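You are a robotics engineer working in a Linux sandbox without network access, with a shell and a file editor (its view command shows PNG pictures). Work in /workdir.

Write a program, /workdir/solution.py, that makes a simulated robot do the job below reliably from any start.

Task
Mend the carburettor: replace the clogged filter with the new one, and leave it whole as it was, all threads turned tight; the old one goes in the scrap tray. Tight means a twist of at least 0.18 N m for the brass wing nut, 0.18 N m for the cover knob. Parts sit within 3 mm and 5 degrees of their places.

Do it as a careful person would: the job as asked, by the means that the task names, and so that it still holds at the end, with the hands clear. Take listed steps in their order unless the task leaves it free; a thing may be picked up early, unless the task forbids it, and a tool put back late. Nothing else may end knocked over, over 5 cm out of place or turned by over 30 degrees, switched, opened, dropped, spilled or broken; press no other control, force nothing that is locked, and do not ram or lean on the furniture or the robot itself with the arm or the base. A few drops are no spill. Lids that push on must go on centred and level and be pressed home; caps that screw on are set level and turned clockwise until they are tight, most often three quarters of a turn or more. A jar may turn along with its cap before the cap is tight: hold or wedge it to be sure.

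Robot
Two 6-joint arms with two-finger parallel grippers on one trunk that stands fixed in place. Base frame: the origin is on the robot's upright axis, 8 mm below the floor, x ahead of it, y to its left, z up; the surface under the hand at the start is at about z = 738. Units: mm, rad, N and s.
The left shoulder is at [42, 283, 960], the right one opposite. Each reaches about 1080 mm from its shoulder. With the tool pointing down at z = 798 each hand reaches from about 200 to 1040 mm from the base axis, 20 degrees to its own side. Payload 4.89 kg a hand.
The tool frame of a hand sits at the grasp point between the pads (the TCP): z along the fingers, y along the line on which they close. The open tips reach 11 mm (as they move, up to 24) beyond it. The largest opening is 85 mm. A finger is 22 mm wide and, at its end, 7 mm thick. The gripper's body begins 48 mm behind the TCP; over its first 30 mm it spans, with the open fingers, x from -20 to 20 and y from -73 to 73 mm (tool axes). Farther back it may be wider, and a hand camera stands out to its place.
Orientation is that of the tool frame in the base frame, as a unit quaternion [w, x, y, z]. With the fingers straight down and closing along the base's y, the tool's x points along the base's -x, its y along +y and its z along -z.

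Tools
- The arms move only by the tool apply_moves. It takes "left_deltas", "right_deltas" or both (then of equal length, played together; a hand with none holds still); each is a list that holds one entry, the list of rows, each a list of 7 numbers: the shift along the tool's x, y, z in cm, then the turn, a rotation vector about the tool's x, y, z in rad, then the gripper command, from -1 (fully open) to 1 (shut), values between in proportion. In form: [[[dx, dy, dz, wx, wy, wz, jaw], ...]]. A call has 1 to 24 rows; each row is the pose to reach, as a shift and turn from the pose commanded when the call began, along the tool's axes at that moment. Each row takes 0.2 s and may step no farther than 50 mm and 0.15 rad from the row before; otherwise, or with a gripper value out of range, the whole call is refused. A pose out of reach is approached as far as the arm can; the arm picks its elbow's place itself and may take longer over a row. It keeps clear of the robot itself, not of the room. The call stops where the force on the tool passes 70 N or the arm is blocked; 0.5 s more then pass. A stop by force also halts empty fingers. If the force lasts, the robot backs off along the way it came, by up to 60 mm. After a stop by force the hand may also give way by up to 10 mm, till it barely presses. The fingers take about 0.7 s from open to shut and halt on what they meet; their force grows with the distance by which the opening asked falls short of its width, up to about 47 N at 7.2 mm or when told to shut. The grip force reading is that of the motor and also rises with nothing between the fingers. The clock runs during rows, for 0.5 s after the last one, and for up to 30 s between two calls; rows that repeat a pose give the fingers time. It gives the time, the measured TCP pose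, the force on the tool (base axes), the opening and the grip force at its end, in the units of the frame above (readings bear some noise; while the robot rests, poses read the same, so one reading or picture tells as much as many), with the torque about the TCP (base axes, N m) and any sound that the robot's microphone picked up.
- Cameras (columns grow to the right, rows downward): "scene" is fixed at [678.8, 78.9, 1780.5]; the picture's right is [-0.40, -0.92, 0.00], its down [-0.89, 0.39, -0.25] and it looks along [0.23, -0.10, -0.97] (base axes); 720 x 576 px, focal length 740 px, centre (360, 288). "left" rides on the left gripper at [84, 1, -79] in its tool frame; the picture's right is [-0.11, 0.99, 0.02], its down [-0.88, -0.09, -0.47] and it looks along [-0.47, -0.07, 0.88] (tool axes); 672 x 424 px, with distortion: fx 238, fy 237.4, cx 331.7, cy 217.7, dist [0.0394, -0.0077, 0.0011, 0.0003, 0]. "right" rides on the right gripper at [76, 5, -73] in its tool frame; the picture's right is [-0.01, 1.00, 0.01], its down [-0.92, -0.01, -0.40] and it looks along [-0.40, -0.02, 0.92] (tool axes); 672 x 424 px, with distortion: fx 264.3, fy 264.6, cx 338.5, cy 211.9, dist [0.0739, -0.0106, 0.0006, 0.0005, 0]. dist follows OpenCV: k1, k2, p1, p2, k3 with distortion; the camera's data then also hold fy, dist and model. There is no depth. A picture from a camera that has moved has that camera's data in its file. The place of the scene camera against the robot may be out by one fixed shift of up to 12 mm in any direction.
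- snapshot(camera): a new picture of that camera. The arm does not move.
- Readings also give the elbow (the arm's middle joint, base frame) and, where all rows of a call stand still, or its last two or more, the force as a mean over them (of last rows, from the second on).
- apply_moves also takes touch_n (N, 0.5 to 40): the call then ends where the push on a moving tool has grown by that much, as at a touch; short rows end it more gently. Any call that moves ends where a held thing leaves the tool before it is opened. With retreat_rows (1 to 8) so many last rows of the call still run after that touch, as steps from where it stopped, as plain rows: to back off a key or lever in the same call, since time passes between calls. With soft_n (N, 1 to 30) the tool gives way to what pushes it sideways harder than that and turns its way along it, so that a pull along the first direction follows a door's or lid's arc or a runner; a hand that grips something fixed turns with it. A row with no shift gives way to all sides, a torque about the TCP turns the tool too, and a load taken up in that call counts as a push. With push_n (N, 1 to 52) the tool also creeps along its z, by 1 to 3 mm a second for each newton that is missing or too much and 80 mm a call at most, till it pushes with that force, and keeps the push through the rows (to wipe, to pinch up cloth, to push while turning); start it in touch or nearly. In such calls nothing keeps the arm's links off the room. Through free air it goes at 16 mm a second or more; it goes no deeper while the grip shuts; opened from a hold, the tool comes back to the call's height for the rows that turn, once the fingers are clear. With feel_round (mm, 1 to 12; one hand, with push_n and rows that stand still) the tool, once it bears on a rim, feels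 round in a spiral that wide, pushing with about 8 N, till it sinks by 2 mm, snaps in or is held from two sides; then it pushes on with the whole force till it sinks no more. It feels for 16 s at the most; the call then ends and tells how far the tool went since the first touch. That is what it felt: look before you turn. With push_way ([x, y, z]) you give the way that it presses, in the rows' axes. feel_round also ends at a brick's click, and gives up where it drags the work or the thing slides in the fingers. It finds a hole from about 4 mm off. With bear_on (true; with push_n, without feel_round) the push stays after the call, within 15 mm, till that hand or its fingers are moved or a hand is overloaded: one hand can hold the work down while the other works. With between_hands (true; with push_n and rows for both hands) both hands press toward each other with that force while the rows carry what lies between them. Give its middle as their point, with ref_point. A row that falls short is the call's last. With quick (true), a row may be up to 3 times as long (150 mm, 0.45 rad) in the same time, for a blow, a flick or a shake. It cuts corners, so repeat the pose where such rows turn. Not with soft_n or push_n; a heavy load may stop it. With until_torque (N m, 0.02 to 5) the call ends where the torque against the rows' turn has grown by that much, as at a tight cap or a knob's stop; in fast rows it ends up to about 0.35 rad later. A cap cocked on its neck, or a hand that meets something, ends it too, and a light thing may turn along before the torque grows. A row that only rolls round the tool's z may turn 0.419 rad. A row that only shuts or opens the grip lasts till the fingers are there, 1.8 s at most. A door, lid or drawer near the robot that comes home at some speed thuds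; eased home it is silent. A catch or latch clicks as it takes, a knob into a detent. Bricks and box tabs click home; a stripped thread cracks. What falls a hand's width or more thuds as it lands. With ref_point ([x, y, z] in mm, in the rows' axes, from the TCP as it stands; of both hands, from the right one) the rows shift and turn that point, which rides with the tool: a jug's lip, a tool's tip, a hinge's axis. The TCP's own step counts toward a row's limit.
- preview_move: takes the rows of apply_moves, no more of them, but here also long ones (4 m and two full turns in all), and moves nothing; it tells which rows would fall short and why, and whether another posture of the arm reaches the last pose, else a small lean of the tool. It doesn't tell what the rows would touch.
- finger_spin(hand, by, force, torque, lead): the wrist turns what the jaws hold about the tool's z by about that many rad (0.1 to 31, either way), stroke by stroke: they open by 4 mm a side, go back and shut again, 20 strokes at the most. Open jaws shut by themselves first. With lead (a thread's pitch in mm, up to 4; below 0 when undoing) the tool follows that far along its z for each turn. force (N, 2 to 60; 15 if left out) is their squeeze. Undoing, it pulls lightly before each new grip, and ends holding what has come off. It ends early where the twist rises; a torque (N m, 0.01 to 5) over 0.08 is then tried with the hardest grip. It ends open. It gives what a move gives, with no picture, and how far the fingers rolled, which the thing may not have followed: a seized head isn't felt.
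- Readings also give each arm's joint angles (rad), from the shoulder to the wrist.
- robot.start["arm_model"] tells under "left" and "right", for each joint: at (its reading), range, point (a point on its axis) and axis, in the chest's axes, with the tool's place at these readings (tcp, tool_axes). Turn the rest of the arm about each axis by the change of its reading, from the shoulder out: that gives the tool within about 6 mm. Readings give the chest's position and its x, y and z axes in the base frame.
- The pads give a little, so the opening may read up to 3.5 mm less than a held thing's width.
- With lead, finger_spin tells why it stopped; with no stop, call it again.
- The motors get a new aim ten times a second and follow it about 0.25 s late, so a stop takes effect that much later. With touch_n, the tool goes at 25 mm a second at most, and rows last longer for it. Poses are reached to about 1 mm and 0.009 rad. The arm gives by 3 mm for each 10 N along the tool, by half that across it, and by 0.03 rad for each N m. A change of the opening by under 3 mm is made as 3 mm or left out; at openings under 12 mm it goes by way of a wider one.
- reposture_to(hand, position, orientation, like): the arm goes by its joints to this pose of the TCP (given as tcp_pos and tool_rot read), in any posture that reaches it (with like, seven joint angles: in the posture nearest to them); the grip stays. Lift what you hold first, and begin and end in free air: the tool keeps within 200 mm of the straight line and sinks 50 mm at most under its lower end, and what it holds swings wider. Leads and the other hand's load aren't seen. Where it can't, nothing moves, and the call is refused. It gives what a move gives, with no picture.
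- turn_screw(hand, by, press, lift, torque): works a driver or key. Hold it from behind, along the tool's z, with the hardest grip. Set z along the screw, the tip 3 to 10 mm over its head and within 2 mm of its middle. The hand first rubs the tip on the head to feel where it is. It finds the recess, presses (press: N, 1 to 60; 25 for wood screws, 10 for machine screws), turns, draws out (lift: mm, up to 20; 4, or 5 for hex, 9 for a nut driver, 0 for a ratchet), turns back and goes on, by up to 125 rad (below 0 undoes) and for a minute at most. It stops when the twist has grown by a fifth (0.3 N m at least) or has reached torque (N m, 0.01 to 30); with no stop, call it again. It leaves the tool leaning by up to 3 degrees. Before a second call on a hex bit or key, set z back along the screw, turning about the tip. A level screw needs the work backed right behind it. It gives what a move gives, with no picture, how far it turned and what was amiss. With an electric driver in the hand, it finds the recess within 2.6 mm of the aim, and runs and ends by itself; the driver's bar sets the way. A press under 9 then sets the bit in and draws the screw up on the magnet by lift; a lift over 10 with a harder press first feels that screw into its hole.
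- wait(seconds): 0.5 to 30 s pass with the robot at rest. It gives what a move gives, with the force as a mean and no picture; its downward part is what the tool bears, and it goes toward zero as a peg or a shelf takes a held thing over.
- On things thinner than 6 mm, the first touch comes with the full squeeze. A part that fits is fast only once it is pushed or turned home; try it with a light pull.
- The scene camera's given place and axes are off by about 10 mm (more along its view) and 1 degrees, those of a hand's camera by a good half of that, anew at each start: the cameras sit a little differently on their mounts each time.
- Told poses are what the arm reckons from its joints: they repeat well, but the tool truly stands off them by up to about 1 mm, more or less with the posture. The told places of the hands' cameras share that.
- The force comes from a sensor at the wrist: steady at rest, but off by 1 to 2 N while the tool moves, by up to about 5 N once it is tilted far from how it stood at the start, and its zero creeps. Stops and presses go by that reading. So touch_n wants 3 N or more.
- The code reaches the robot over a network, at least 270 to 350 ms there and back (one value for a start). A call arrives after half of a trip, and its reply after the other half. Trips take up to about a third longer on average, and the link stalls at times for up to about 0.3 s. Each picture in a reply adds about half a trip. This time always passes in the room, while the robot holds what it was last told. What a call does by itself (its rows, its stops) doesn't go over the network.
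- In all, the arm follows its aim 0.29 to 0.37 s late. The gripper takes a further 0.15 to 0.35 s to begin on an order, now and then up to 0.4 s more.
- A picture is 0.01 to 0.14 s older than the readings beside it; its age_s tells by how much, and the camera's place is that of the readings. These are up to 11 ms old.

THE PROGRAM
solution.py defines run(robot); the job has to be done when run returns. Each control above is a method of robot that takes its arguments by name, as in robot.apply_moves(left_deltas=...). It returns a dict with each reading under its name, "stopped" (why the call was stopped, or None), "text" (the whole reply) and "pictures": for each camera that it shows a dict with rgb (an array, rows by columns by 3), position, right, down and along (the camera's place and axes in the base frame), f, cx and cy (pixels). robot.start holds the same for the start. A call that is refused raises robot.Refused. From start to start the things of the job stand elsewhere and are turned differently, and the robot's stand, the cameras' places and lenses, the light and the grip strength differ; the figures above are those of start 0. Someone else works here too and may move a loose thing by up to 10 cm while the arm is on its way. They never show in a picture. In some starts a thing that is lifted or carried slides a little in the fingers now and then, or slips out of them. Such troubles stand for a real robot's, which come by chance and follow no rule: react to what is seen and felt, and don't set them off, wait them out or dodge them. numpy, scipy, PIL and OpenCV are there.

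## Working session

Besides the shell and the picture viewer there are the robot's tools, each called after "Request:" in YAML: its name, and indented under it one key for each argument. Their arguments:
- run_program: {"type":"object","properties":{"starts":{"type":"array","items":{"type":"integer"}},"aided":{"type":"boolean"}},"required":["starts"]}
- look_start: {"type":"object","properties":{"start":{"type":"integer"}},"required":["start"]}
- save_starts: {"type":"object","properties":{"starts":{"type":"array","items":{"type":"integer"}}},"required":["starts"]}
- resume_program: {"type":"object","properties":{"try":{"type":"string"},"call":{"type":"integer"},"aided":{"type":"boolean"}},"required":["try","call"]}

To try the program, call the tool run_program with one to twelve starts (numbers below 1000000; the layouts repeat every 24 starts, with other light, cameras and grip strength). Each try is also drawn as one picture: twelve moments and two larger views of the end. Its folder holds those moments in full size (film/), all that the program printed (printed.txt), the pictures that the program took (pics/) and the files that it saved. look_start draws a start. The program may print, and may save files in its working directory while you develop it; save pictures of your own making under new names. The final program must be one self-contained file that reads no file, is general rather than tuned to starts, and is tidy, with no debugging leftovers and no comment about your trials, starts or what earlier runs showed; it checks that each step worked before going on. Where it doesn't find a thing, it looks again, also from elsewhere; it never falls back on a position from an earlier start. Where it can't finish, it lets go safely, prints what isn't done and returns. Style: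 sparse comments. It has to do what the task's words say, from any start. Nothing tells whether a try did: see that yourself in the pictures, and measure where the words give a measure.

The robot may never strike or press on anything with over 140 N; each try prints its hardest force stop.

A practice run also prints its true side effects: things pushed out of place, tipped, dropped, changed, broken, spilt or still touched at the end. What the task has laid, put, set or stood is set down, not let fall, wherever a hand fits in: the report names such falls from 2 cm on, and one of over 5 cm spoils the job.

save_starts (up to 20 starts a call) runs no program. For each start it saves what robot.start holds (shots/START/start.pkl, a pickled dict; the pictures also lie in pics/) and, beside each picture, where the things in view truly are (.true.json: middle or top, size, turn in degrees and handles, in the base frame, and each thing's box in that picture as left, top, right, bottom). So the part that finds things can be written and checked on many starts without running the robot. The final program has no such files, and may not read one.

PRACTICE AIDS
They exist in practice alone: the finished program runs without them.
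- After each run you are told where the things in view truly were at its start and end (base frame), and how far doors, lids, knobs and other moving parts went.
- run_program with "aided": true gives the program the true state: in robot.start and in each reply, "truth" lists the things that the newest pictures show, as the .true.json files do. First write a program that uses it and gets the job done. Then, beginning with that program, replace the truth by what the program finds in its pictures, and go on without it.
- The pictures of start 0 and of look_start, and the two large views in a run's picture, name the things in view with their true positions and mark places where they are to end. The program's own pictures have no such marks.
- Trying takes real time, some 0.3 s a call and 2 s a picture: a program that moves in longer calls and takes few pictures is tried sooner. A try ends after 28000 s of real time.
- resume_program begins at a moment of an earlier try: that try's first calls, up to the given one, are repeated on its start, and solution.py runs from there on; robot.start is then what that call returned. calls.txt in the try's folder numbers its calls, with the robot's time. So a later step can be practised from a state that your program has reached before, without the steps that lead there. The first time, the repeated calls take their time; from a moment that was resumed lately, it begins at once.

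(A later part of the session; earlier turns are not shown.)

```bash
cd /workdir && cat src/d_bench.py
```

```text
# The bench

STUD, CROWN = 146.0, 153.6
SEAT = {"old filter": 51.85, "new filter": 51.85, "plate": 103.6, "nut": 111.8, "cover": 51.85, "knob": 135.0}
TALL = ("old filter", "new filter", "cover")
TWISTS = np.linspace(-2.7, 2.7, 13)
LEANS = np.array([-0.65, -0.5, -0.35, -0.2, 0, 0.2, 0.35, 0.45, 0.55, 0.65, 0.75, 0.85, 0.95, 1.1])

# Height and width where the pads go, least height of the fingertips, most tilt, and the axis to close along.
Hold = namedtuple("Hold", "height width floor tilt axis", defaults=[4, None])
HOLDS = {
    "old filter": [Hold(40, 60, 28)],
    "new filter": [Hold(40, 60, 28)],
    "plate": [Hold(3, 60, 1.5)],
    "nut": [Hold(6, 16.4, 3, axis=1), Hold(12.5, 35, 1, axis=0)],
    "cover": [Hold(76, 47.6, 67.7, tilt=2.2), Hold(30, 79, 2)],
    "knob": [Hold(12.5, 33, 3.5)],
}
Grasp = namedtuple("Grasp", "cost pos yaw lean width")


def gape(width):
    return np.clip(width + 18, 44, 85)


def righted(thing, yaw, lean):
    """The lean at which a part that is held at this yaw and lean would stand upright."""
    fall = np.arctan2(thing.rot[:, 2] @ tool_frame(yaw)[:, 0], thing.rot[2, 2])
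    return 0.2 + wrap(lean + fall - 0.2) if thing.tilt > 0.06 else lean


def grasp_point(thing, hold, yaw, lean, ground):
    def corner(angle):
        return 9 * np.cos(angle) + 11 * abs(np.sin(angle))

    height, slant = hold.height * thing.scale, righted(thing, yaw, lean)
    if abs(slant) < 1.5:
        height = max(height, hold.floor * thing.scale + corner(slant))
    pad = thing.pos + thing.rot[:, 2] * height
    pad[2] = max(pad[2], ground + 1.2 + corner(lean))
    return pad - tool_frame(yaw, lean)[:, 2] * (tip_length(hold.width * thing.scale) - 9)


class Bench:
    """Where everything is, and where a hand fits."""

    def __init__(self):
        self.base = Thing("base", AHEAD)
        self.mounted = dict.fromkeys(("old filter", "plate", "nut", "cover", "knob"), 0.0)  # height over its seat
        self.loose = {}
        self.room = self.tray = np.zeros(GRID.shape[:2])  # distance of each cell from the border

    @property
    def scale(self):
        return self.base.scale

    @property
    def table(self):
        return self.base.pos[2]

    @property
    def body(self):
        return Thing("body", self.base.pos, scale=self.scale)

    def level(self, height):
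        return self.base.pos + UP * height * self.scale

    def seated(self, name):
        return Thing(name, self.level(SEAT[name]) + UP * self.mounted.get(name, 0), scale=self.scale)

    def where(self, name):
        return self.loose.get(name) or self.seated(name)

    def forget(self, name):
        self.mounted.pop(name, None)
        self.loose.pop(name, None)

    def note(self, thing):
        self.forget(thing.name)
        if apart(thing.pos, self.base.pos) < (16 if thing.name in TALL else 5) and thing.tilt < 0.3:
            self.mounted[thing.name] = thing.pos[2] - self.level(SEAT[thing.name])[2]
        else:
            self.loose[thing.name] = thing

    def scenery(self, without=None):
        return [self.body, *(self.where(name) for name in (*self.mounted, *self.loose) if name != without)]

    def obstacles(self, without=None, point=np.zeros(3)):
        """What a hand has to keep clear of; at a point on the stud, that is not the carburettor."""
        rim = GRID[(self.tray > 0) & (self.tray < 7)] + UP * (self.table + 28)
        things = [thing for thing in (self.base, *self.scenery()) if thing.name != without
                  and max(apart(point, self.base.pos), apart(thing.pos, self.base.pos)) > 16]
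        return cKDTree(np.vstack([rim, *(thing.cloud for thing in things)]))

    def map_room(self, views):
        bare = ndimage.binary_closing(plan_view(views, "wood", self.table) > 0.4, iterations=2)
        self.room = ndimage.distance_transform_edt(bare) * CELL

    def green(self, views):
        return np.minimum(*(plan_view(views, "tray", self.table + z) for z in (0, 28)))

    def map_tray(self, views):
        green = self.green(views)
        labels = ndimage.label(ndimage.binary_opening(green > 0.45))[0]
        sizes = np.bincount(labels[green > 0.6], minlength=2)[1:]
        if sizes.max() * CELL ** 2 < 3000:
            raise Trouble("the scrap tray is not in sight")
        hull = cv2.convexHull(np.argwhere(labels.T == sizes.argmax() + 1).astype(np.int32))
        self.tray = ndimage.distance_transform_edt(cv2.fillConvexPoly(np.zeros_like(labels), hull, 1)) * CELL

    def tray_moved(self, view):
        green = (self.green([view]) > 0.6) & (apart(GRID, view.eye) < 250)
        inside = ndimage.binary_dilation(self.tray > 0, iterations=4)
        return np.sum(green & inside) < 100 or np.sum(green & ~inside) > 80

    def tray_place(self, arm):
        good = self.tray > min(45, self.tray.max() - 3)
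        cost = 2 * np.maximum(apart(GRID, arm.base) - 985, 0) - ndimage.gaussian_filter(self.tray, 5)
        return at_height(GRID[good][cost[good].argmin()], self.table + 4)

    def parking(self, arms):
        """A bare place near the carburettor that both arms reach."""
        margin = np.minimum(self.room - 75, apart(GRID, self.base.pos) - 175)
        for thing in self.loose.values():
            margin = np.minimum(margin, apart(GRID, thing.middle) - 90 - thing.radius)
        stretch = np.max([apart(GRID, arm.base) for arm in arms], 0)
        cost = apart(GRID, self.base.pos) + np.maximum(stretch, 870) - np.minimum(self.room, 130)
        cost -= 20 * np.minimum(margin, 0)
        return at_height(GRID.reshape(-1, 3)[cost.argmin()], self.table)

    def fits(self, arm, obstacles, pos, yaw, lean, opening):
        """Whether the hand can stand at this pose."""
        if not arm.reaches(pos, yaw, lean):
            return False
        shape = hand_points(opening)
        hand = pos + shape @ tool_frame(yaw, lean).T
        clear = obstacles.query(hand, distance_upper_bound=20)[0] > np.interp(shape[:, 2], (-70, 15), (16, 1))
        return clear.all() and hand[:, 2].min() > self.table - 1

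    def steadying(self, arm):
        """How shut fingers get onto the base plate from the side: a place to start from, the place, yaw and lean."""
        obstacles = self.obstacles("base")
        corners = self.base.outward([(x * i, y * j, 12.4) for x, y in ((66, 38), (54, 51))
                                     for i, j in product((-1, 1), repeat=2)])
        corners = sorted(corners, key=lambda point: apart(point, arm.base))[:4]
        for lean, twist, point in product((0.95, 0.75), (2.7, 2.3, -2.7, 1.9, -2.3), corners):
            yaw = arm.heading(point) + arm.sign * twist
            rot = tool_frame(yaw, lean)
            pos = point - rot @ [-11, 0, tip_length(0)]
            way = np.linspace(pos - 150 * rot[:, 2] + 40 * UP, pos + 10 * UP, 6)
            inward = unit(rot[:2, 2]) @ unit(self.base.pos[:2] - point[:2]) > 0.7
            if inward and all(self.fits(arm, obstacles, place, yaw, lean, 0) for place in way):
                return way[0], pos, yaw, lean
        return None

    def delivery(self, arm, obstacles, held, goal, twist, lean, width):
        """The tool's position and yaw that stand the held part on the goal, if there are any."""
        foot = held.carried(0, tool_frame(0, lean)).ground
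        for turn in sorted([twist, *TWISTS], key=lambda t: abs(t - twist)):
            yaw = arm.heading(goal) + turn
            pos = goal - spin(UP * yaw) @ foot
            over = pos + UP * max(0, self.table + 40 - goal[2])
            if arm.reaches(over, yaw, lean) and self.fits(arm, obstacles, pos, yaw, lean, gape(width)):
                return pos, yaw
        return None

    def grasps(self, arm, thing):
        tall, upright, ground = thing.name in TALL, thing.tilt < 0.4, thing.ground
        heading = arm.heading(ground)
        for rank, hold in enumerate(HOLDS[thing.name][:1 if upright else None]):
            line = np.cross(UP, thing.rot[:, 2]) if hold.axis is None else thing.rot[:, hold.axis]
            if thing.tilt > hold.tilt or abs(line[2]) > 0.6:
                continue
            across = wrap(np.arctan2(-line[0], line[1]) - heading + np.array([0, np.pi]))
            for twist, lean in product(TWISTS if np.linalg.norm(line) < 0.39 else across, LEANS):
                yaw = heading + twist
                if upright:
                    cost = 3 * abs(lean - 0.35 * tall) + 0.1 * abs(twist - 2.7 * arm.sign * tall)
                else:
                    end = righted(thing, yaw, lean)
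                    cost = 10 * abs(end - np.clip(end, LEANS[0], LEANS[-1])) + abs(lean + end - 0.4) / 2 + rank
                pos = grasp_point(thing, hold, yaw, lean, ground[2])
                yield Grasp(cost, pos, yaw, lean, hold.width * self.scale)

    def grasp(self, arm, thing, goal=None):
        """The handiest way for the arm to take the part and bring it to the goal, if there is one."""
        here = self.obstacles(thing.name, thing.pos)
        there = None if goal is None else self.obstacles(thing.name, goal)
        by_stud = thing.name in self.mounted or goal is not None
        for grasp in sorted(self.grasps(arm, thing), key=lambda g: g.cost):
            _, pos, yaw, lean, width = grasp
            # The stud has to pass the palm, and the flat parts need level fingertips.
            if by_stud and (abs(lean) < 0.3 if thing.name in TALL else lean):
                continue
            if self.fits(arm, here, pos, yaw, lean, gape(width)):
                held = thing.gripped(pos, tool_frame(yaw, lean))
                if goal is None or self.delivery(arm, there, held, goal, 2.7 * arm.sign, lean, width):
                    return grasp
        return None
```

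```bash
cd /workdir && cat src/e_job.py
```

```text
# The job

SHORTEST_THREAD = {"nut": 6.5, "knob": 4.5}
HALF_STROKE = {"nut": np.pi / 2, "knob": 2.7}
TIGHT = 0.38
TILTS = {"old filter": [0, np.pi / 2], "new filter": [0, np.pi / 2], "plate": [0, np.pi],
         "nut": [0, 0.75, 1.8, np.pi], "cover": [0, np.pi / 2, np.pi], "knob": [0, 0.8, np.pi]}
CAMERA_SPREAD = [4, 4, 4, 0.008, 0.008, 0.008, 1, 1, 0.005]


def redness(view):
    red, green, blue = np.moveaxis(view.rgb, -1, 0)
    return ramp(red / (np.maximum(green, blue) + 8), 1.7, 2.3)


def resting_poses(name, scale, tilt):
    """The ways in which a part may lie at this tilt, over the origin."""
    upright = Thing(name, np.zeros(3), scale=scale)
    starts, yaws = (upright.spins(np.pi / 2), np.arange(24) * TURN / 24) if tilt % np.pi else (upright.spins(), [0])
    poses = [start.moved(turn=[0, tilt, 0]).moved(turn=UP * yaw) for start, yaw in product(starts, yaws)]
    if "filter" in name:  # Its ends are alike; the nearer one counts as its top.
        poses = [pose for pose in poses if pose.rot[0, 2] < 0.01]
    return [pose.moved(-pose.ground) for pose in poses]


class Job:
    def __init__(self, robot):
        self.robot = robot
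        self.arms = [Arm(robot, "left"), Arm(robot, "right")]
        self.overhead = Camera(robot, "scene")
        self.bench = Bench()
        self.threads = {}
        self.busy = None
        self.attempt = 0

    # Getting about

    def nearest(self, point):
        return min(self.arms, key=lambda arm: apart(arm.base, point))

    def use(self, arm):
        """Draws back the other arm, or both."""
        other = self.busy
        if other and other is not arm:
            self.rise(other)
            other.go_home()
        self.busy = arm

    def clear_height(self, arm):
        """Height of the TCP at which the hand and its load pass over everything."""
        highest = self.bench.level(CROWN + 6 if "knob" in self.bench.mounted else STUD)[2]
        return highest + 15 + max(20, arm.pos[2] - arm.load.ground[2] if arm.held else 0)

    def rise(self, arm):
        if arm.aim[2] < self.clear_height(arm) - 3:
            arm.move(at_height(arm.aim, self.clear_height(arm)))

    def travel(self, arm, pos, yaw, lean=0.0, opening=None):
        self.use(arm)
        if apart(pos, arm.aim) > 25 or abs(yaw - arm.yaw) + abs(lean - arm.lean) > 0.5:
            self.rise(arm)
            swing = yaw - arm.heading(pos) - arm.twist
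            if abs(swing) > 0.7 and not arm.held:
                if abs(arm.lean) > 0.05:
                    arm.move(lean=0)
                arm.roll(-swing)
            arm.move(at_height(pos, max(pos[2], self.clear_height(arm))), yaw, lean, opening)
        miss = np.linalg.norm(pos - arm.aim) + 30 * (abs(yaw - arm.yaw) + abs(lean - arm.lean))
        if miss > 2 or opening not in (None, arm.opening):
            arm.move(pos, yaw, lean, opening)

    # Looking

    def survey(self):
        """Views of the whole bench, from other places at each attempt."""
        views = []
        for arm in self.arms:
            aside = self.attempt % 3
            pos = np.array([680 - 40 * aside, arm.sign * (220 + 80 * aside), 1080])
            self.travel(arm, pos, 0.0, -0.5, 85)
            views.append(arm.camera.look(6))
        self.use(None)
        return [*views, self.overhead.look()]

    def get_bearings(self):
        bench, views = self.bench, self.survey()
        covers = [point for _, point in sightings(views, "cover", 38, AHEAD[2] + np.arange(70, 140, 10))
                  if apart(point, self.nearest(point).base) < 980]
        if not covers:
            raise Trouble("the carburettor is not in sight")
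        bench.base = Thing("base", at_height(covers[0], AHEAD[2]))
        for arm in sorted(self.arms, key=lambda arm: apart(arm.base, covers[0])):
            self.calibrate(arm, arm is self.nearest(covers[0]))
        views = self.survey()
        middle = bench.level(105)
        for _, point in sightings(views[2:], "cover", 38, [middle[2]])[:1]:
            if apart(point, middle) < 60:
                self.overhead.fix[:3] += views[2].told_axes @ (middle - point)
                views[2].adjust(self.overhead.fix)
        bench.map_room(views)
        bench.map_tray(views)
        filters = self.glimpses(views, "new filter")
        if not filters:
            raise Trouble("the new filter is not in sight")
        bench.note(Thing("new filter", at_height(filters[0], bench.table + 5), scale=bench.scale))

    def calibrate(self, arm, first):
        """Views the carburettor from all round and fits both it and the camera; the first hand also feels its top."""
        guess, crown = self.bench.base, self.bench.level(CROWN) + UP * self.bench.mounted["knob"]
        back = at_height(unit(arm.base[:2] - crown[:2]), 0)
        views = []
        for inward, twist, lean in [(90, 0, 0), *((0, twist, 0) for twist in TWISTS[::3]), (0, 2.7, 0.5)]:
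            pos = crown + inward * back + (50 + inward / 4) * UP
            self.travel(arm, pos, arm.heading(pos) + arm.sign * twist, lean, 85)
            views.append(arm.camera.look(6))

        def build(values):
            for view in views:
                view.adjust(values[:9])
            scale, slack = guess.scale + values[12], self.bench.mounted["knob"] + values[13]
            foot = crown + values[9:12] - UP * (CROWN * scale + slack)
            return [Thing("cover", foot + UP * SEAT["cover"] * scale, scale=scale),
                    Thing("base", foot, spin(UP * values[14]), scale),
                    Thing("knob", foot + UP * (SEAT["knob"] * scale + slack), spin(UP * values[15]), scale)]

        spread = [*CAMERA_SPREAD, 30, 30, 15 * first, 0.05 * first, 1.5 * first, 9, 9]
        values = fit(views, lambda v: build(v)[:1], spread, [40, 25, 12, 6], images=[redness(v) for v in views])[0]
        for n, name in ((1, "base"), (2, "knob")):
            things = build(values)
            values[13 + n] = max(things[n].spins(0.07), key=lambda thing: sum(
                likeness(view, thing, others=things[:2 - n], span=2.5)[0, 0] for view in views)).yaw
            values, shares, _ = fit(views, lambda v: build(v)[:n + 1], spread, [6, 3, 2, 1.5], values)
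        if shares.mean(1).min() < 0.45:
            raise Trouble("the views of the carburettor do not agree")
        if first:
            crown[2] = self.feel(arm, build(values)[2].top)
            values[11] = spread[11] = 0
            values = fit(views, build, spread, [4, 2, 1.5], values)[0]
            self.bench.base = build(values)[1]
            self.bench.mounted["knob"] += values[13]
        arm.camera.fix = values[:9]

    def feel(self, arm, point):
        """Height of the surface that was seen at the point."""
        pos = point + UP * tip_length(0)
        self.travel(arm, pos + 25 * UP, arm.heading(pos), 0, 0)
        arm.grip(0)
        if not (arm.move(pos + 4 * UP, touch_n=3) or arm.move(pos - 6 * UP, step=0.8, touch_n=3)):
            raise Trouble("the fingers did not meet the knob")
        return arm.pos[2] - tip_length(0)

    def track(self, view, *loads):
        """Follows the carburettor by its base plate."""
        bench, spread = self.bench, [3, 3, 0, 0, 0, 0.06]
        others = [*bench.scenery(), *loads]
        base, quality = refine([view], bench.base, spread, others)
        if quality < 0.55:
            base, quality = recognise([view], bench.base.spins(0.1), lattice(105, step=3.5), spread, others)
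        if quality > 0.55:
            bench.base = base

    def match(self, views, guess):
        """The part near where it is expected, with the quality of the match."""
        others = [self.bench.body]
        if guess.name in TALL or apart(guess.pos, self.bench.base.pos) > 5:
            guesses = guess.spins() if guess.tilt < 0.4 else [guess]
            return recognise(views, guesses, lattice(16), [3, 3, 0.7, 0.02, 0.02, 0.2], others)
        shifts = lattice(0, np.arange(-4, 5) if guess.name in SHORTEST_THREAD else [0])
        return recognise(views, guess.spins(), shifts, [0.3, 0.3, 3 if len(shifts) > 1 else 0.7, 0, 0, 0.2], others)

    def locate(self, arm, name):
        view = arm.camera.look()
        if name in self.bench.mounted:
            self.track(view)
        thing, quality = self.match([view], self.bench.where(name))
        if quality < 0.35:
            raise Trouble(f"the {name} is not where it was")
        self.bench.note(thing)
        return thing

    def inspect(self, arm):
        """Sees how the part now sits in the fingers."""
        view = arm.camera.look()
        thing, quality = recognise([view], [arm.held.carried(*view.tool)], lattice(0, np.arange(-12, 2)),
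                                   [1, 0.3, 3, 0.01, 0.03, 0.2], [self.bench.body], tool_frame(arm.yaw))
        if quality < 0.35 or thing.tilt > 0.08:
            raise Trouble(f"the {thing.name} has shifted in the fingers")
        arm.held = thing.gripped(*view.tool)
        self.track(view, thing)

    def glimpses(self, views, name, top=70):
        """Places within reach that show the part's colour."""
        radius = max(13, self.bench.seated(name).radius)
        return [point for _, point in sightings(views, name, radius, self.bench.table + np.arange(8, top, 12))
                if apart(point, self.nearest(point).base) < 1100]

    def examine(self, name, spot):
        """Views a spot from three sides and gives the part, however it lies, with the quality of the match."""
        bench, arm, views = self.bench, self.nearest(spot), []
        cloud = bench.obstacles(name).data
        pos = at_height(spot, cloud[apart(cloud, spot) < 120, 2].max(initial=bench.table + 75) + 35)
        for twist in np.array([2.1, 0, -2.1]) * np.sign(arm.twist):
            self.travel(arm, pos, arm.heading(pos) + twist, 0, 85)
            views.append(arm.camera.look(3))
        found = [(None, 0)]
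        if apart(spot, bench.base.pos) < 100:
            self.track(views[1])
            for z in (0, 7) if name in SHORTEST_THREAD else (0,):
                found.append(self.match(views, Thing(name, bench.level(SEAT[name]) + z * UP, scale=bench.scale)))
        points = [point for point in self.glimpses(views, name, 150) if apart(point, spot) < 160]
        for point, tilt in product(points[:3], TILTS[name]):
            guesses = [pose.moved(at_height(point, bench.table)) for pose in resting_poses(name, bench.scale, tilt)]
            floors = np.arange(0, 125 if apart(point, bench.base.pos) < 50 else 13, 4)
            found.append(recognise(views, guesses, lattice(18, floors, 3), [5, 5, 5, 0.1, 0.1, 0.2],
                                   bench.scenery(name)))
        return max(found, key=lambda entry: entry[1])

    def search(self, name):
        """Finds a part again: where it was last, or anywhere on the bench."""
        def spots():
            yield self.bench.where(name).middle
            yield from self.glimpses(self.survey(), name)[:4]

        for spot in spots():
            thing, quality = self.examine(name, spot)
            if quality > 0.3 and apart(thing.middle, spot) > 40:
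                thing, quality = self.examine(name, thing.middle)
            if quality > 0.5:
                return self.bench.note(thing)
        raise Trouble(f"the {name} is not to be found")

    # Handling

    def approach(self, arm, name, goal=None):
        """Sets the open fingers round the part, once it is seen to stay put."""
        thing, settled = self.bench.where(name), False
        for _ in range(5):
            grasp = self.bench.grasp(arm, thing, goal)
            if not grasp:
                raise Trouble(f"the {arm.side} hand does not get at the {name}")
            self.travel(arm, grasp.pos + 40 * UP, grasp.yaw, grasp.lean, gape(grasp.width))
            if settled:
                break
            before, thing = thing, self.locate(arm, name)
            settled = apart(before.middle, thing.middle) < 4
        if not settled or arm.move(grasp.pos + 2 * UP, grasp.yaw, grasp.lean, touch_n=6):
            raise Trouble(f"the fingers did not get round the {name}")
        arm.move(arm.aim + grasp.pos - arm.pos)
        arm.width = grasp.width
        before, thing = thing, self.locate(arm, name)
        if apart(before.middle, thing.middle) > 4:
            raise Trouble(f"the {name} has moved")
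        return thing

    def take(self, arm, thing):
        if abs(arm.grip(arm.squeeze) + 1 - arm.width) > 3:
            raise Trouble(f"the fingers did not close on the {thing.name}")
        held = thing.gripped(arm.pos, arm.rot)
        axis = held.rot[:, 2]
        arm.held = held.moved([0, -held.middle[1], 0], np.cross(axis, axis * [1, 0, 1]))
        self.bench.loose.pop(thing.name, None)

    def let_go(self, arm):
        thing, arm.held = arm.load, None
        self.bench.note(thing)
        arm.grip(gape(arm.width))

    def handiest(self, name, goal=None):
        """The arm that best takes the part and brings it to the goal, if one does."""
        thing = self.bench.where(name)
        grasps = {arm: self.bench.grasp(arm, thing, goal) for arm in self.arms}
        point = thing.pos if goal is None else goal
        return min((arm for arm in self.arms if grasps[arm]), default=None,
                   key=lambda arm: grasps[arm].cost + apart(arm.base, point) / 100)

    def pick(self, name, goal=None):
        arm = self.handiest(name, goal)
        if not arm:
            raise Trouble(f"no hand gets at the {name}")
        self.take(arm, self.approach(arm, name, goal))
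        self.lift_off(arm)
        return arm

    def fetch(self, name, goal):
        """Takes the part upright for the goal; it is righted or handed on by way of the bench if need be."""
        for _ in range(4):
            if self.bench.where(name).tilt < 0.07 and self.handiest(name, goal):
                return self.pick(name, goal)
            self.park(self.pick(name))
        raise Trouble(f"no hand can bring the {name} to its place")

    def lift_off(self, arm):
        """Draws the held part straight up if it is on the stud."""
        load, begin = arm.load, arm.aim
        way = self.bench.level(STUD)[2] + 8 - load.pos[2]
        if apart(load.pos, self.bench.base.pos) < 16 and way > 0 and arm.move(begin + way * UP, touch_n=9):
            arm.move(begin, touch_n=9)
            self.let_go(arm)
            raise Trouble(f"the {load.name} catches on the stud")
        self.bench.forget(load.name)

    def carry(self, arm, goal, above, lean):
        twist = arm.yaw - arm.heading(arm.load.pos)
        pose = self.bench.delivery(arm, self.bench.obstacles(point=goal), arm.held, goal, twist, lean, arm.width)
        if not pose:
            raise Trouble(f"the {arm.side} hand does not get the {arm.held.name} to its place")
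        self.travel(arm, pose[0] + above * UP, pose[1], lean)

    def lower(self, arm, z):
        """Lowers the held part until it bears on something; gives its height over z."""
        if not arm.move(arm.aim + UP * (z - 10 - arm.load.ground[2]), step=3.5, touch_n=3.5):
            raise Trouble(f"nothing bears the {arm.held.name}")
        return arm.load.ground[2] - z

    def set_down(self, arm, place):
        name, slide = arm.held.name, self.lower(arm, place[2])
        if slide > 16:
            self.bench.room[apart(GRID, place) < 60] = 0
            raise Trouble(f"something is in the way of the {name}")
        arm.held = arm.load.moved(-slide * UP).gripped(arm.pos, arm.rot)
        self.let_go(arm)
        arm.move(arm.aim + 40 * UP)
        if self.bench.where(name).tilt > 0.2:
            self.search(name)
        else:
            self.locate(arm, name)

    def park(self, arm):
        place = self.bench.parking(self.arms)
        self.carry(arm, place, 30, np.clip(righted(arm.load, arm.yaw, arm.lean), LEANS[0], LEANS[-1]))
        self.set_down(arm, place)

    def steer(self, arm, point):
        """Brings a point of the tool's frame over the stud, sinking by up to 4.5 mm."""
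        for _ in range(3):
            miss = at_height(self.bench.base.pos - arm.pos - arm.rot @ point, 0)
            if np.linalg.norm(miss) < 0.3:
                break
            arm.move(arm.aim + miss - 1.5 * UP)

    def put_on(self, name):
        """Brings the part over the stud and lowers it until it rests."""
        bench = self.bench
        arm = self.fetch(name, bench.level(STUD))
        for _ in range(3):
            self.carry(arm, bench.level(STUD), 13, arm.lean)
            self.inspect(arm)
            if apart(arm.load.pos, bench.base.pos) < 10 and arm.load.pos[2] > bench.level(STUD)[2] + 7:
                break
        rest = bench.level(SEAT[name])[2] + self.threads.get(name, 0)
        self.steer(arm, arm.held.pos)
        if name in TALL and not arm.move(arm.aim + UP * (rest + 24 - arm.load.pos[2]), touch_n=5):
            self.inspect(arm)
            self.steer(arm, arm.held.top if name == "cover" else arm.held.pos)
        leeway = np.clip((bench.level(STUD)[2] - rest) / 2, 2, 4)
        for attempt in range(4):
            if self.lower(arm, rest) < leeway:
                return self.let_go(arm)
            self.inspect(arm)
            if arm.load.pos[2] - rest < leeway:
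                return self.let_go(arm)
            if attempt % 2:
                arm.press(8, feel_round=4)
            else:
                arm.move(arm.aim + 7 * UP)
                self.steer(arm, arm.held.top if name == "cover" else arm.held.pos)
        raise Trouble(f"the {name} does not go over the stud")

    # Threads

    @contextmanager
    def steadied(self):
        """The idle hand holds the carburettor down by its base plate meanwhile."""
        helper = next(arm for arm in self.arms if arm is not self.busy)
        way = self.bench.steadying(helper)
        if not way:
            yield
            return
        start, pos, yaw, lean = way
        try:
            helper.roll(helper.yaw - helper.heading(helper.aim) - yaw + helper.heading(pos), opening=0)
            helper.move(start, yaw, lean)
            helper.move(pos + 10 * UP)
            if not helper.move(pos - 8 * UP, step=3, touch_n=5):
                raise Trouble("the fingers did not meet the base plate")
            helper.press(20, bear_on=True)
            yield
        finally:
            if helper.aim[2] < start[2]:
                helper.move(helper.aim + 10 * UP)
                helper.move(start)
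            helper.go_home()

    def regrip(self, arm, name, twist, look):
        """Opens and turns the wrist to about this twist; with a look, centres the fingers on the part anew."""
        turn = arm.twist - twist
        if name == "nut":
            turn = min((t for t in (-np.pi, 0, np.pi) if abs(arm.twist - t) < 2.7), key=lambda t: abs(t - turn))
        arm.roll(turn, opening=gape(arm.width - 7))
        if not look:
            return None
        thing = self.locate(arm, name)
        yaw = arm.yaw + (wrap(thing.yaw - arm.yaw, np.pi) if name == "nut" else 0)
        miss = grasp_point(self.bench.seated(name), HOLDS[name][0], yaw, 0, 0) - arm.pos
        if np.linalg.norm(miss) > 6:
            raise Trouble("the carburettor has moved")
        if np.linalg.norm(miss) > 0.8 or abs(yaw - arm.yaw) > 0.2:
            arm.move(arm.aim + miss, yaw, 0)
        return thing

    def comes_free(self, arm, thing):
        """Tries the nut or knob with a light pull."""
        self.take(arm, thing)
        low, begin = arm.pos[2], arm.aim
        if not arm.move(begin + 5 * UP, step=2, touch_n=3.5) and arm.pos[2] > low + 3.5:
            return True
        arm.move(begin)
        arm.held = None
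        return False

    def unscrew(self, name):
        bench, arm, half = self.bench, self.nearest(self.bench.base.pos), HALF_STROKE[name]
        self.approach(arm, name)
        turns = 0
        with self.steadied():
            for stroke in range(30):
                near = max(turns, bench.mounted[name]) + 2 * half / TURN > SHORTEST_THREAD[name]
                thing = self.regrip(arm, name, -half, near or stroke % 3 == 0)
                turn = max(half - arm.twist, 1.3)
                arm.roll(-turn, -turn / TURN, arm.squeeze, 0.4 if stroke else 0.15)
                turns += turn / TURN
                bench.mounted[name] += turn / TURN
                if near and self.comes_free(arm, thing.moved(UP * turn / TURN, UP * turn)):
                    break
            else:
                raise Trouble(f"the {name} does not come off")
        self.threads[name] = bench.mounted[name]
        self.lift_off(arm)
        return arm

    def tighten(self, arm, name):
        """Turns on in small steps; true once the thread is tight."""
        self.regrip(arm, name, 1.0, True)
        zero, twists = arm.read("moment")[2], [0, 0]
        arm.grip(arm.squeeze)
        while min(twists[-2:]) < TIGHT and len(twists) < (22 if max(twists) > TIGHT / 2 else 12):
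            arm.roll(0.08)
            twists.append(arm.read("moment")[2] - zero)
        return sorted(twists)[-2] > 0.8 * TIGHT

    def screw_on(self, name):
        bench, arm, half = self.bench, self.nearest(self.bench.base.pos), HALF_STROKE[name]
        self.approach(arm, name)
        with self.steadied():
            for stroke in range(30):
                self.regrip(arm, name, half - 0.3, stroke % 3 == 0)
                turn = max(half + arm.twist, 0.3)
                step = 0.25 if bench.mounted[name] < turn / TURN + 1 else 0.4
                if not arm.roll(turn, turn / TURN, arm.squeeze, step, until_torque=0.15):
                    bench.mounted[name] -= turn / TURN
                elif self.tighten(arm, name):
                    return arm.grip(gape(arm.width))
        raise Trouble(f"the {name} does not get tight")

    # Steps

    def take_off(self, name):
        if name in self.bench.mounted:
            self.park(self.unscrew(name) if name in SHORTEST_THREAD else self.pick(name))
        elif apart(self.bench.where(name).middle, self.bench.base.pos) < 120:
            self.park(self.pick(name))

    def scrap(self, name):
        bench = self.bench

        def inside():
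            thing = bench.where(name)
            depth = bench.tray.flat[apart(GRID, thing.middle).argmin()]
            return depth > thing.radius and thing.ground[2] < bench.table + 12

        bench.map_tray(self.survey())
        if inside():
            return
        place = bench.tray_place(self.nearest(GRID.reshape(-1, 3)[bench.tray.argmax()]))
        arm = self.fetch(name, place)
        self.carry(arm, place, 36, arm.lean)
        if bench.tray_moved(arm.camera.look()):
            raise Trouble("the scrap tray has moved")
        self.set_down(arm, place)
        if bench.tray_moved(arm.camera.look()) or not inside():
            raise Trouble(f"the {name} is not in the scrap tray")

    def put_back(self, name):
        bench = self.bench
        if name == "new filter" and not self.attempt:
            self.search(name)
        if name not in bench.mounted:
            self.put_on(name)
        if name in SHORTEST_THREAD:
            self.screw_on(name)
        arm = self.busy
        arm.move(arm.aim + 30 * UP)
        miss = self.locate(arm, name).pos - bench.level(SEAT[name])
        if np.linalg.norm(miss) > 2.7:
            self.take_off(name)
            raise Trouble(f"the {name} did not sit in its place")

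    def free_hands(self):
        """Sets down what is held and draws the open fingers up."""
        arm = self.busy
        if not arm:
            return
        arm.resync()
        if arm.dropped:
            self.bench.note(arm.dropped)
            arm.dropped = None
        if arm.held:
            self.lift_off(arm)
            self.park(arm)
        elif arm.width and arm.opening < gape(arm.width):
            arm.grip(gape(arm.width))
        self.rise(arm)

    def persist(self, step, *names):
        """Runs a step; after trouble, frees the hands, finds the part again and starts the step anew."""
        for self.attempt in range(7):
            try:
                if self.attempt:
                    self.free_hands()
                    for name in names:
                        self.search(name)
                step(*names)
                return True
            except (Trouble, self.robot.Refused) as trouble:
                print(f"Trouble: {trouble}")
        return False

    def work(self):
        parts = ["knob", "cover", "nut", "plate"]
        steps = [(self.get_bearings,), *((self.take_off, name) for name in parts), (self.scrap, "old filter"),
                 *((self.put_back, name) for name in ("new filter", *parts[::-1]))]
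        while steps and self.persist(*steps[0]):
            del steps[0]
        self.persist(lambda: self.use(None) if self.attempt else (self.free_hands(), self.use(None)))
        for step, *names in steps:
            print("Not done:", step.__name__.replace("_", " "), *names)
        if not steps:
            print("The filter is changed, both threads are tight, and the old filter is in the scrap tray.")


def run(robot):
    Job(robot).work()
```

```bash
cd /workdir && cat dev/rec.py dev/hooks.py dev/build.sh dev/sum.py dev/off.py dev/res.py dev/ed.py; ls runs | tail -15; ls runs/026_start56
```

```text
import pickle, time
np.set_printoptions(suppress=True, precision=2, linewidth=200)
LOG = open('log.txt', 'w')
def log(*a): print(*a, file=LOG, flush=True)
class Rec:
    """Development wrapper: logs calls and stores what each picture was taken with."""
    def __init__(s, robot):
        s.r = robot; s.start = robot.start; s.Refused = robot.Refused
        s.h = 'left'; s.last = robot.start; s.shots = []; s.tag = ''; s.n = 0; s.T = {}; s.shown = {}; s.news = []
        s.note(robot.start)
        for c in robot.start.get('pictures', {}): s.store(c, robot.start)
    def note(s, r):
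        for t in r.get('truth', []):
            k = t['name'] + ('/top' if 'top' in t else ''); o = s.shown.get(k); s.T[k] = t
            if 'centre' in t and (o is None or np.abs(np.subtract(o['centre'], t['centre'])).max() > 0.5 or abs(o['tilt'] - t['tilt']) > 0.5 or abs(o['yaw'] - t['yaw']) > 1.5):
                s.shown[k] = t; s.news.append('      T %s %s yaw %d tilt %d %s' % (k, [int(v) for v in t['centre']], t['yaw'], t['tilt'], [int(v) for v in t['foot_top_z']]))
    def flush(s):
        for n in s.news: log(n)
        s.news = []
    def store(s, c, r):
        p = dict(r['pictures'][c]); p['png'] = cv2.imencode('.png', p.pop('rgb'))[1]
        s.shots.append(dict(n=s.n, cam=c, tag=s.tag, pic=p, truth=r.get('truth'), T=dict(s.T),
                            state={k: v for k, v in s.last.items() if k not in ('pictures', 'text', 'truth')}))
    def snapshot(s, camera):
        r = s.r.snapshot(camera=camera); s.n += 1; s.note(r); s.store(camera, r)
        log('   #%d snap %s %s (shot %d)' % (s.n, camera, s.tag, len(s.shots) - 1)); s.flush()
        return r
    def __getattr__(s, name):
        f = getattr(s.r, name)
        def call(**kw):
            r = f(**kw); s.n += 1; s.last = r; s.note(r)
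            h = s.h = 'left' if 'left_deltas' in kw else 'right' if 'right_deltas' in kw else s.h
            rows = kw.get(h + '_deltas', [[[0] * 7]])[0]
            extra = [x[:150] for x in r['text'].split('\n') if not x.startswith(('left_', 'right_', 'chest', 'clock', 'left joints', 'right joints'))]
            if 'clock' in r:
                log('   #%d t%.0f %s %s n%d' % (s.n, r['clock'], h[0], '' if name == 'apply_moves' else name, len(rows)), np.array(rows[-1]) * [10, 10, 10, 1, 1, 1, 1], {k: v for k, v in kw.items() if 'deltas' not in k} or '',
                  'p', r[h + '_tcp_pos'], 'q6', r[h + '_joint angles'][6], 'F', r.get(h + '_mean force', r[h + '_wrist_force']), 'M', r[h + '_moment'], 'g', r[h + '_finger_gap'], r[h + '_grasp_force'], extra or ''); s.flush()
            return r
        return call
    def save(s): pickle.dump(s.shots, open('shots.pkl', 'wb'))

import traceback
def brief(x):
    if isinstance(x, Thing): return '<%s %s tilt %.2f yaw %.2f>' % (x.name, x.pos.round(1), x.tilt, x.yaw)
    if isinstance(x, Arm): return x.side
    if isinstance(x, View): return 'v%d' % getattr(x, 'shot', -1)
    if isinstance(x, (tuple, list)): return '(' + ' '.join(brief(y) for y in x[:8]) + ')'
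    if isinstance(x, (float, np.floating)): return '%.2f' % x
    return str(x).replace('\n', ' ')
STACK = []
def hook(owner, name, enter=False, args=True):
    f = owner[name] if isinstance(owner, dict) else getattr(owner, name)
    def g(*a, **k):
        text = name + (brief(a[1:]) if args else '')
        if enter: log('>' * (len(STACK) + 1), text)
        STACK.append(text)
        try: r = f(*a, **k)
        except Exception as e:
            if not hasattr(e, 'told'): e.told = 1; log('TROUBLE', type(e).__name__, e, 'in', STACK)
            raise
        finally: STACK.pop()
        if r is not None: log('=', text, brief(r))
        return r
    g.__name__ = name
    owner.__setitem__(name, g) if isinstance(owner, dict) else setattr(owner, name, g)
for n in 'get_bearings take_off scrap put_back search examine pick park put_on unscrew screw_on tighten free_hands calibrate survey approach inspect'.split(): hook(Job, n, True)
for n in 'feel lower glimpses match locate track'.split(): hook(Job, n)
for n in 'tray_moved tray_place parking steadying'.split(): hook(Bench, n)
_refine, _fit, _look = refine, fit, Camera.look
def refine(*a, **k):
    r = _refine(*a, **k)
    if not STACK[-1].startswith('match'): log('  refine', brief(r))
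    return r
def fit(*a, **k):
    r = _fit(*a, **k)
    if len(a[0]) > 4: log('  fit', brief(r[0]), brief(r[1].mean(0)), brief(r[1].mean(1)))
    return r
def look(s, margin=1.5, picture=None):
    s.robot.tag = ' '.join(STACK[-2:])
    v = _look(s, margin, picture)
    if picture is None:
        th = lambda t: t and dict(name=t.name, pos=t.pos, rot=t.rot, scale=t.scale); b = JOB.bench; v.shot = len(s.robot.shots) - 1
        s.robot.shots[-1].update(fix=s.fix.copy(), wood=s.wood, tool=s.arm and v.tool, held=s.arm and s.arm.held and th(s.arm.load), mounted=dict(b.mounted), base=th(b.base), loose={k: th(t) for k, t in b.loose.items()}, stack=list(STACK))
    return v
Camera.look = look
def run(robot):
    global JOB
    rec = Rec(robot); JOB = Job(rec)
    try: JOB.work()
    except Exception: print(traceback.format_exc()[-900:]); log(traceback.format_exc())
    finally:
        log('END cpu', time.process_time()); rec.snapshot(camera='scene'); rec.save()
cd /workdir && cat src/*.py dev/rec.py dev/hooks.py $* > solution.py && python -m py_compile solution.py && python -m pyflakes solution.py 2>/dev/null | head
import sys,glob,re,pickle,numpy as np
for d in sorted(glob.glob('/workdir/runs/%s_*'%sys.argv[1]),key=lambda d:int(d.split('start')[-1])):
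    L=open(d+'/log.txt').read().split('\n'); T={}; out=[]; first={}; tw=[]; on=False; step=''; ev=[]
    def off(n):
        c=T['mower carburettor']; t=T[n]; return '%s(%d,%d,t%d,z%d)'%(n.split()[-1][:3],t[0]-c[0],t[1]-c[1],t[4],round(t[5]-c[5]-{'filter':51.85,'plate':103.6,'nut':111.8,'cover':51.85,'knob':135}[n.split()[-1]]*(c[6]-c[5])/146))
    N={'new filter':'new filter','plate':'filter end plate','nut':'brass wing nut','cover':'air filter cover','knob':'cover knob'}
    for l in L:
        m=re.match(r'      T (.*?) (\[.*)',l)
        if m: T[m[1]]=[int(x) for x in re.findall(r'-?\d+',m[2])]; first.setdefault(m[1],T[m[1]])
        if l.startswith('> put_back(cover') and T and not out: out=[off(N[n]) for n in('new filter','plate','nut')]
        if re.match('>+ tighten',l): on=True; tw.append([])
        if l.startswith('= tighten'): on=False
        m=re.search(r'M \[.*?, .*?, (.*?)\]',l)
        if on and m: tw[-1].append(float(m[1]))
    if T and out:
        out+=[off(N[n]) for n in('cover','knob')]; c,f=T['mower carburettor'],first['mower carburettor']
        out.append('carb(%d,%d,y%d) covyaw %d'%(c[0]-f[0],c[1]-f[1],c[3]-f[3],(T[N['cover']][3]-c[3]+180)%360-180))
    print(d.split('/')[-1],*out,'tw',[(len(t),sorted(t)[-2],max(t)) for t in tw],'holds',sum(l.startswith('= steadying') for l in L),'low',sum(l.startswith('= lower') for l in L),'tr',sum(l.startswith('TROUBLE') for l in L))
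import sys; sys.path.insert(0,'/workdir/dev')
from data import *
import time
for f in ('a_motion','b_shapes','c_sight','d_bench','e_job'): exec(open(f'/workdir/src/{f}.py').read())
np.set_printoptions(suppress=True,precision=2,linewidth=200)
TRUE = {"old filter": "clogged filter", "new filter": "new filter", "plate": "filter end plate", "nut": "brass wing nut", "cover": "air filter cover", "knob": "cover knob","base": "mower carburettor", "tray": "scrap tray"}
SEAT = {"old filter": 51.85, "new filter": 51.85, "plate": 103.6, "nut": 111.8, "cover": 51.85, "knob": 135.0}
def toolof(st,h): return np.array(st[h+'_tcp_pos']),Rotation.from_quat(np.roll(st[h+'_tool_rot'],-1)).as_matrix()
def startview(pic,st,h):
    v=View(pic)
    if h!='scene': v.mask_fingers(*toolof(st,h),st[h+'_finger_gap'],6)
    p=v.project(lattice(200,[730],10)[None]*[1,2,1]+[850,0,0]); v.wood=np.median(sample(v.shades,p)[sample(v.clear,p)>0],0)
    return v
def V(s,margin=1.5):
    v=View(s['pic'],s['fix'],s['wood']); s['tool'] and v.mask_fingers(*s['tool'],s['state'][s['cam']+'_finger_gap'],margin); return v
def TH(d): return Thing(d['name'],d['pos'],d['rot'],d['scale'])
def tru(s,name):
    t=[x for x in s['truth'] if x['name']==TRUE[name] and 'centre' in x]
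    t=t[0] if t else s['T'].get(TRUE[name])
    return t and Thing(name,at_height(t['centre'],t['foot_top_z'][0]),spin(UP*np.radians(t['yaw'])),s['base']['scale'])
def load2(d):
    S=load(d); runs=sorted(glob.glob('runs/02[01]_*'))
    if d not in runs: return S
    W={s['cam']:startview(s['pic'],s['state'],s['cam']).wood for s in S[:3]}
    Y=pickle.load(open('/workdir/dev/caly.pkl','rb'))[1][2*runs.index(d):][:2]
    cams=[[s['cam'] for s in S if s['tag']==t][0] for t in ('cal','cal2')]
    for s in S:
        s['wood']=W[s['cam']]
        if 'fix' in s:
            y,foot,st=Y[cams.index(s['cam'])]; s['fix']=y[:9]; s['dz']=foot[2]-s['base']['pos'][2]; s['s0']=s['base']['scale']
            s['base']=dict(s['base'],pos=at_height(s['base']['pos'],foot[2]),scale=st)
    return S
def draw(v,things,z=3,half=100,others=()):
    c=v.project(things[0].middle).round().astype(int); o=c-half
    im=cv2.warpAffine(v.rgb,np.array([[z,0,-o[0]*z],[0,z,-o[1]*z]],float),(int(2*half*z),)*2,flags=cv2.INTER_CUBIC).clip(0,255).astype('u1')
    for t in things:
        for p in v.edges(t,[*things,*others])[1]: cv2.circle(im,tuple(((p-o)*z*16).astype(int).tolist()),12,(0,255,255),-1,cv2.LINE_AA,4)
    return im
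"""usage: res.py RUN CALL [experiment.py] -> builds solution.py with the state of that moment"""
import sys,pickle,re,os,numpy as np
d,n=sys.argv[1],int(sys.argv[2]); S=pickle.load(open(f'/workdir/runs/{d}/shots.pkl','rb'))
nxt=[s for s in S if s['n']>n and 'fix' in s]; s=nxt[0] if nxt else [s for s in S if 'fix' in s][-1]
cams={x['cam']:(x['fix'].tolist(),x['wood'].tolist()) for x in S if 'fix' in x}
th=lambda t:(t['name'],t['pos'].tolist(),t['rot'].tolist(),float(t['scale']))
scenes=[x for x in S if 'survey' in x['tag'] and x['n']<=n][-3:]
st=dict(cams=cams,base=th(s['base']),mounted={k:float(v) for k,v in s['mounted'].items()},loose=[th(t) for t in s['loose'].values()])
open('/tmp/state.py','w').write('''
STATE = %r
def resume(robot):
    global JOB
    rec = Rec(robot); w = rec.wait(seconds=0.5); pics = {}
    for c in ('left', 'right', 'scene'): pics.update(rec.snapshot(camera=c)['pictures'])
    rec.start = {**w, 'pictures': pics, 'arm_model': {'left': {'point': [[60, 420, 0]]}, 'right': {'point': [[60, -420, 0]]}}}
    job = JOB = Job(rec); b = job.bench; T = lambda t: Thing(t[0], t[1], np.array(t[2]), t[3])
    for c in (job.overhead, *(a.camera for a in job.arms)): c.fix, c.wood = map(np.array, STATE['cams'][c.name])
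    b.base, b.mounted, b.loose = T(STATE['base']), STATE['mounted'], {t[0]: T(t) for t in STATE['loose']}
    job.busy = max(job.arms, key=lambda a: a.pos[0]); job.threads = {'nut': 8, 'knob': 6}
    return job, rec
def run(robot):
    job, rec = resume(robot)
    try: experiment(job, rec)
    except Exception: print(traceback.format_exc()[-900:])
    finally: rec.snapshot(camera='scene'); rec.save()
''' % st)
os.system('sh /workdir/dev/build.sh /tmp/state.py '+sys.argv[3])
import glob
def rep(old,new):
    hits=[p for p in glob.glob('/workdir/src/*.py')+['/workdir/dev/rec.py','/workdir/dev/hooks.py'] for _ in range(open(p).read().count(old))]
    assert len(hits)==1,(hits,old)
    s=open(hits[0]).read(); open(hits[0],'w').write(s.replace(old,new))
def swap(start,end,new):
    hits=[p for p in glob.glob('/workdir/src/*.py') if start in open(p).read()]
    assert len(hits)==1,(hits,start)
    s=open(hits[0]).read(); a=s.index(start); b=s.index(end,a+1); open(hits[0],'w').write(s[:a]+new+s[b:])
024_start22
024_start9
025_start10
026_start10
026_start22
026_start49
026_start51
026_start52
026_start54
026_start55
026_start56
026_start61
026_start62
026_start63
026_start67
calls.txt
film
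film.png
log.txt
pics
printed.txt
shots.pkl
solution.py
```

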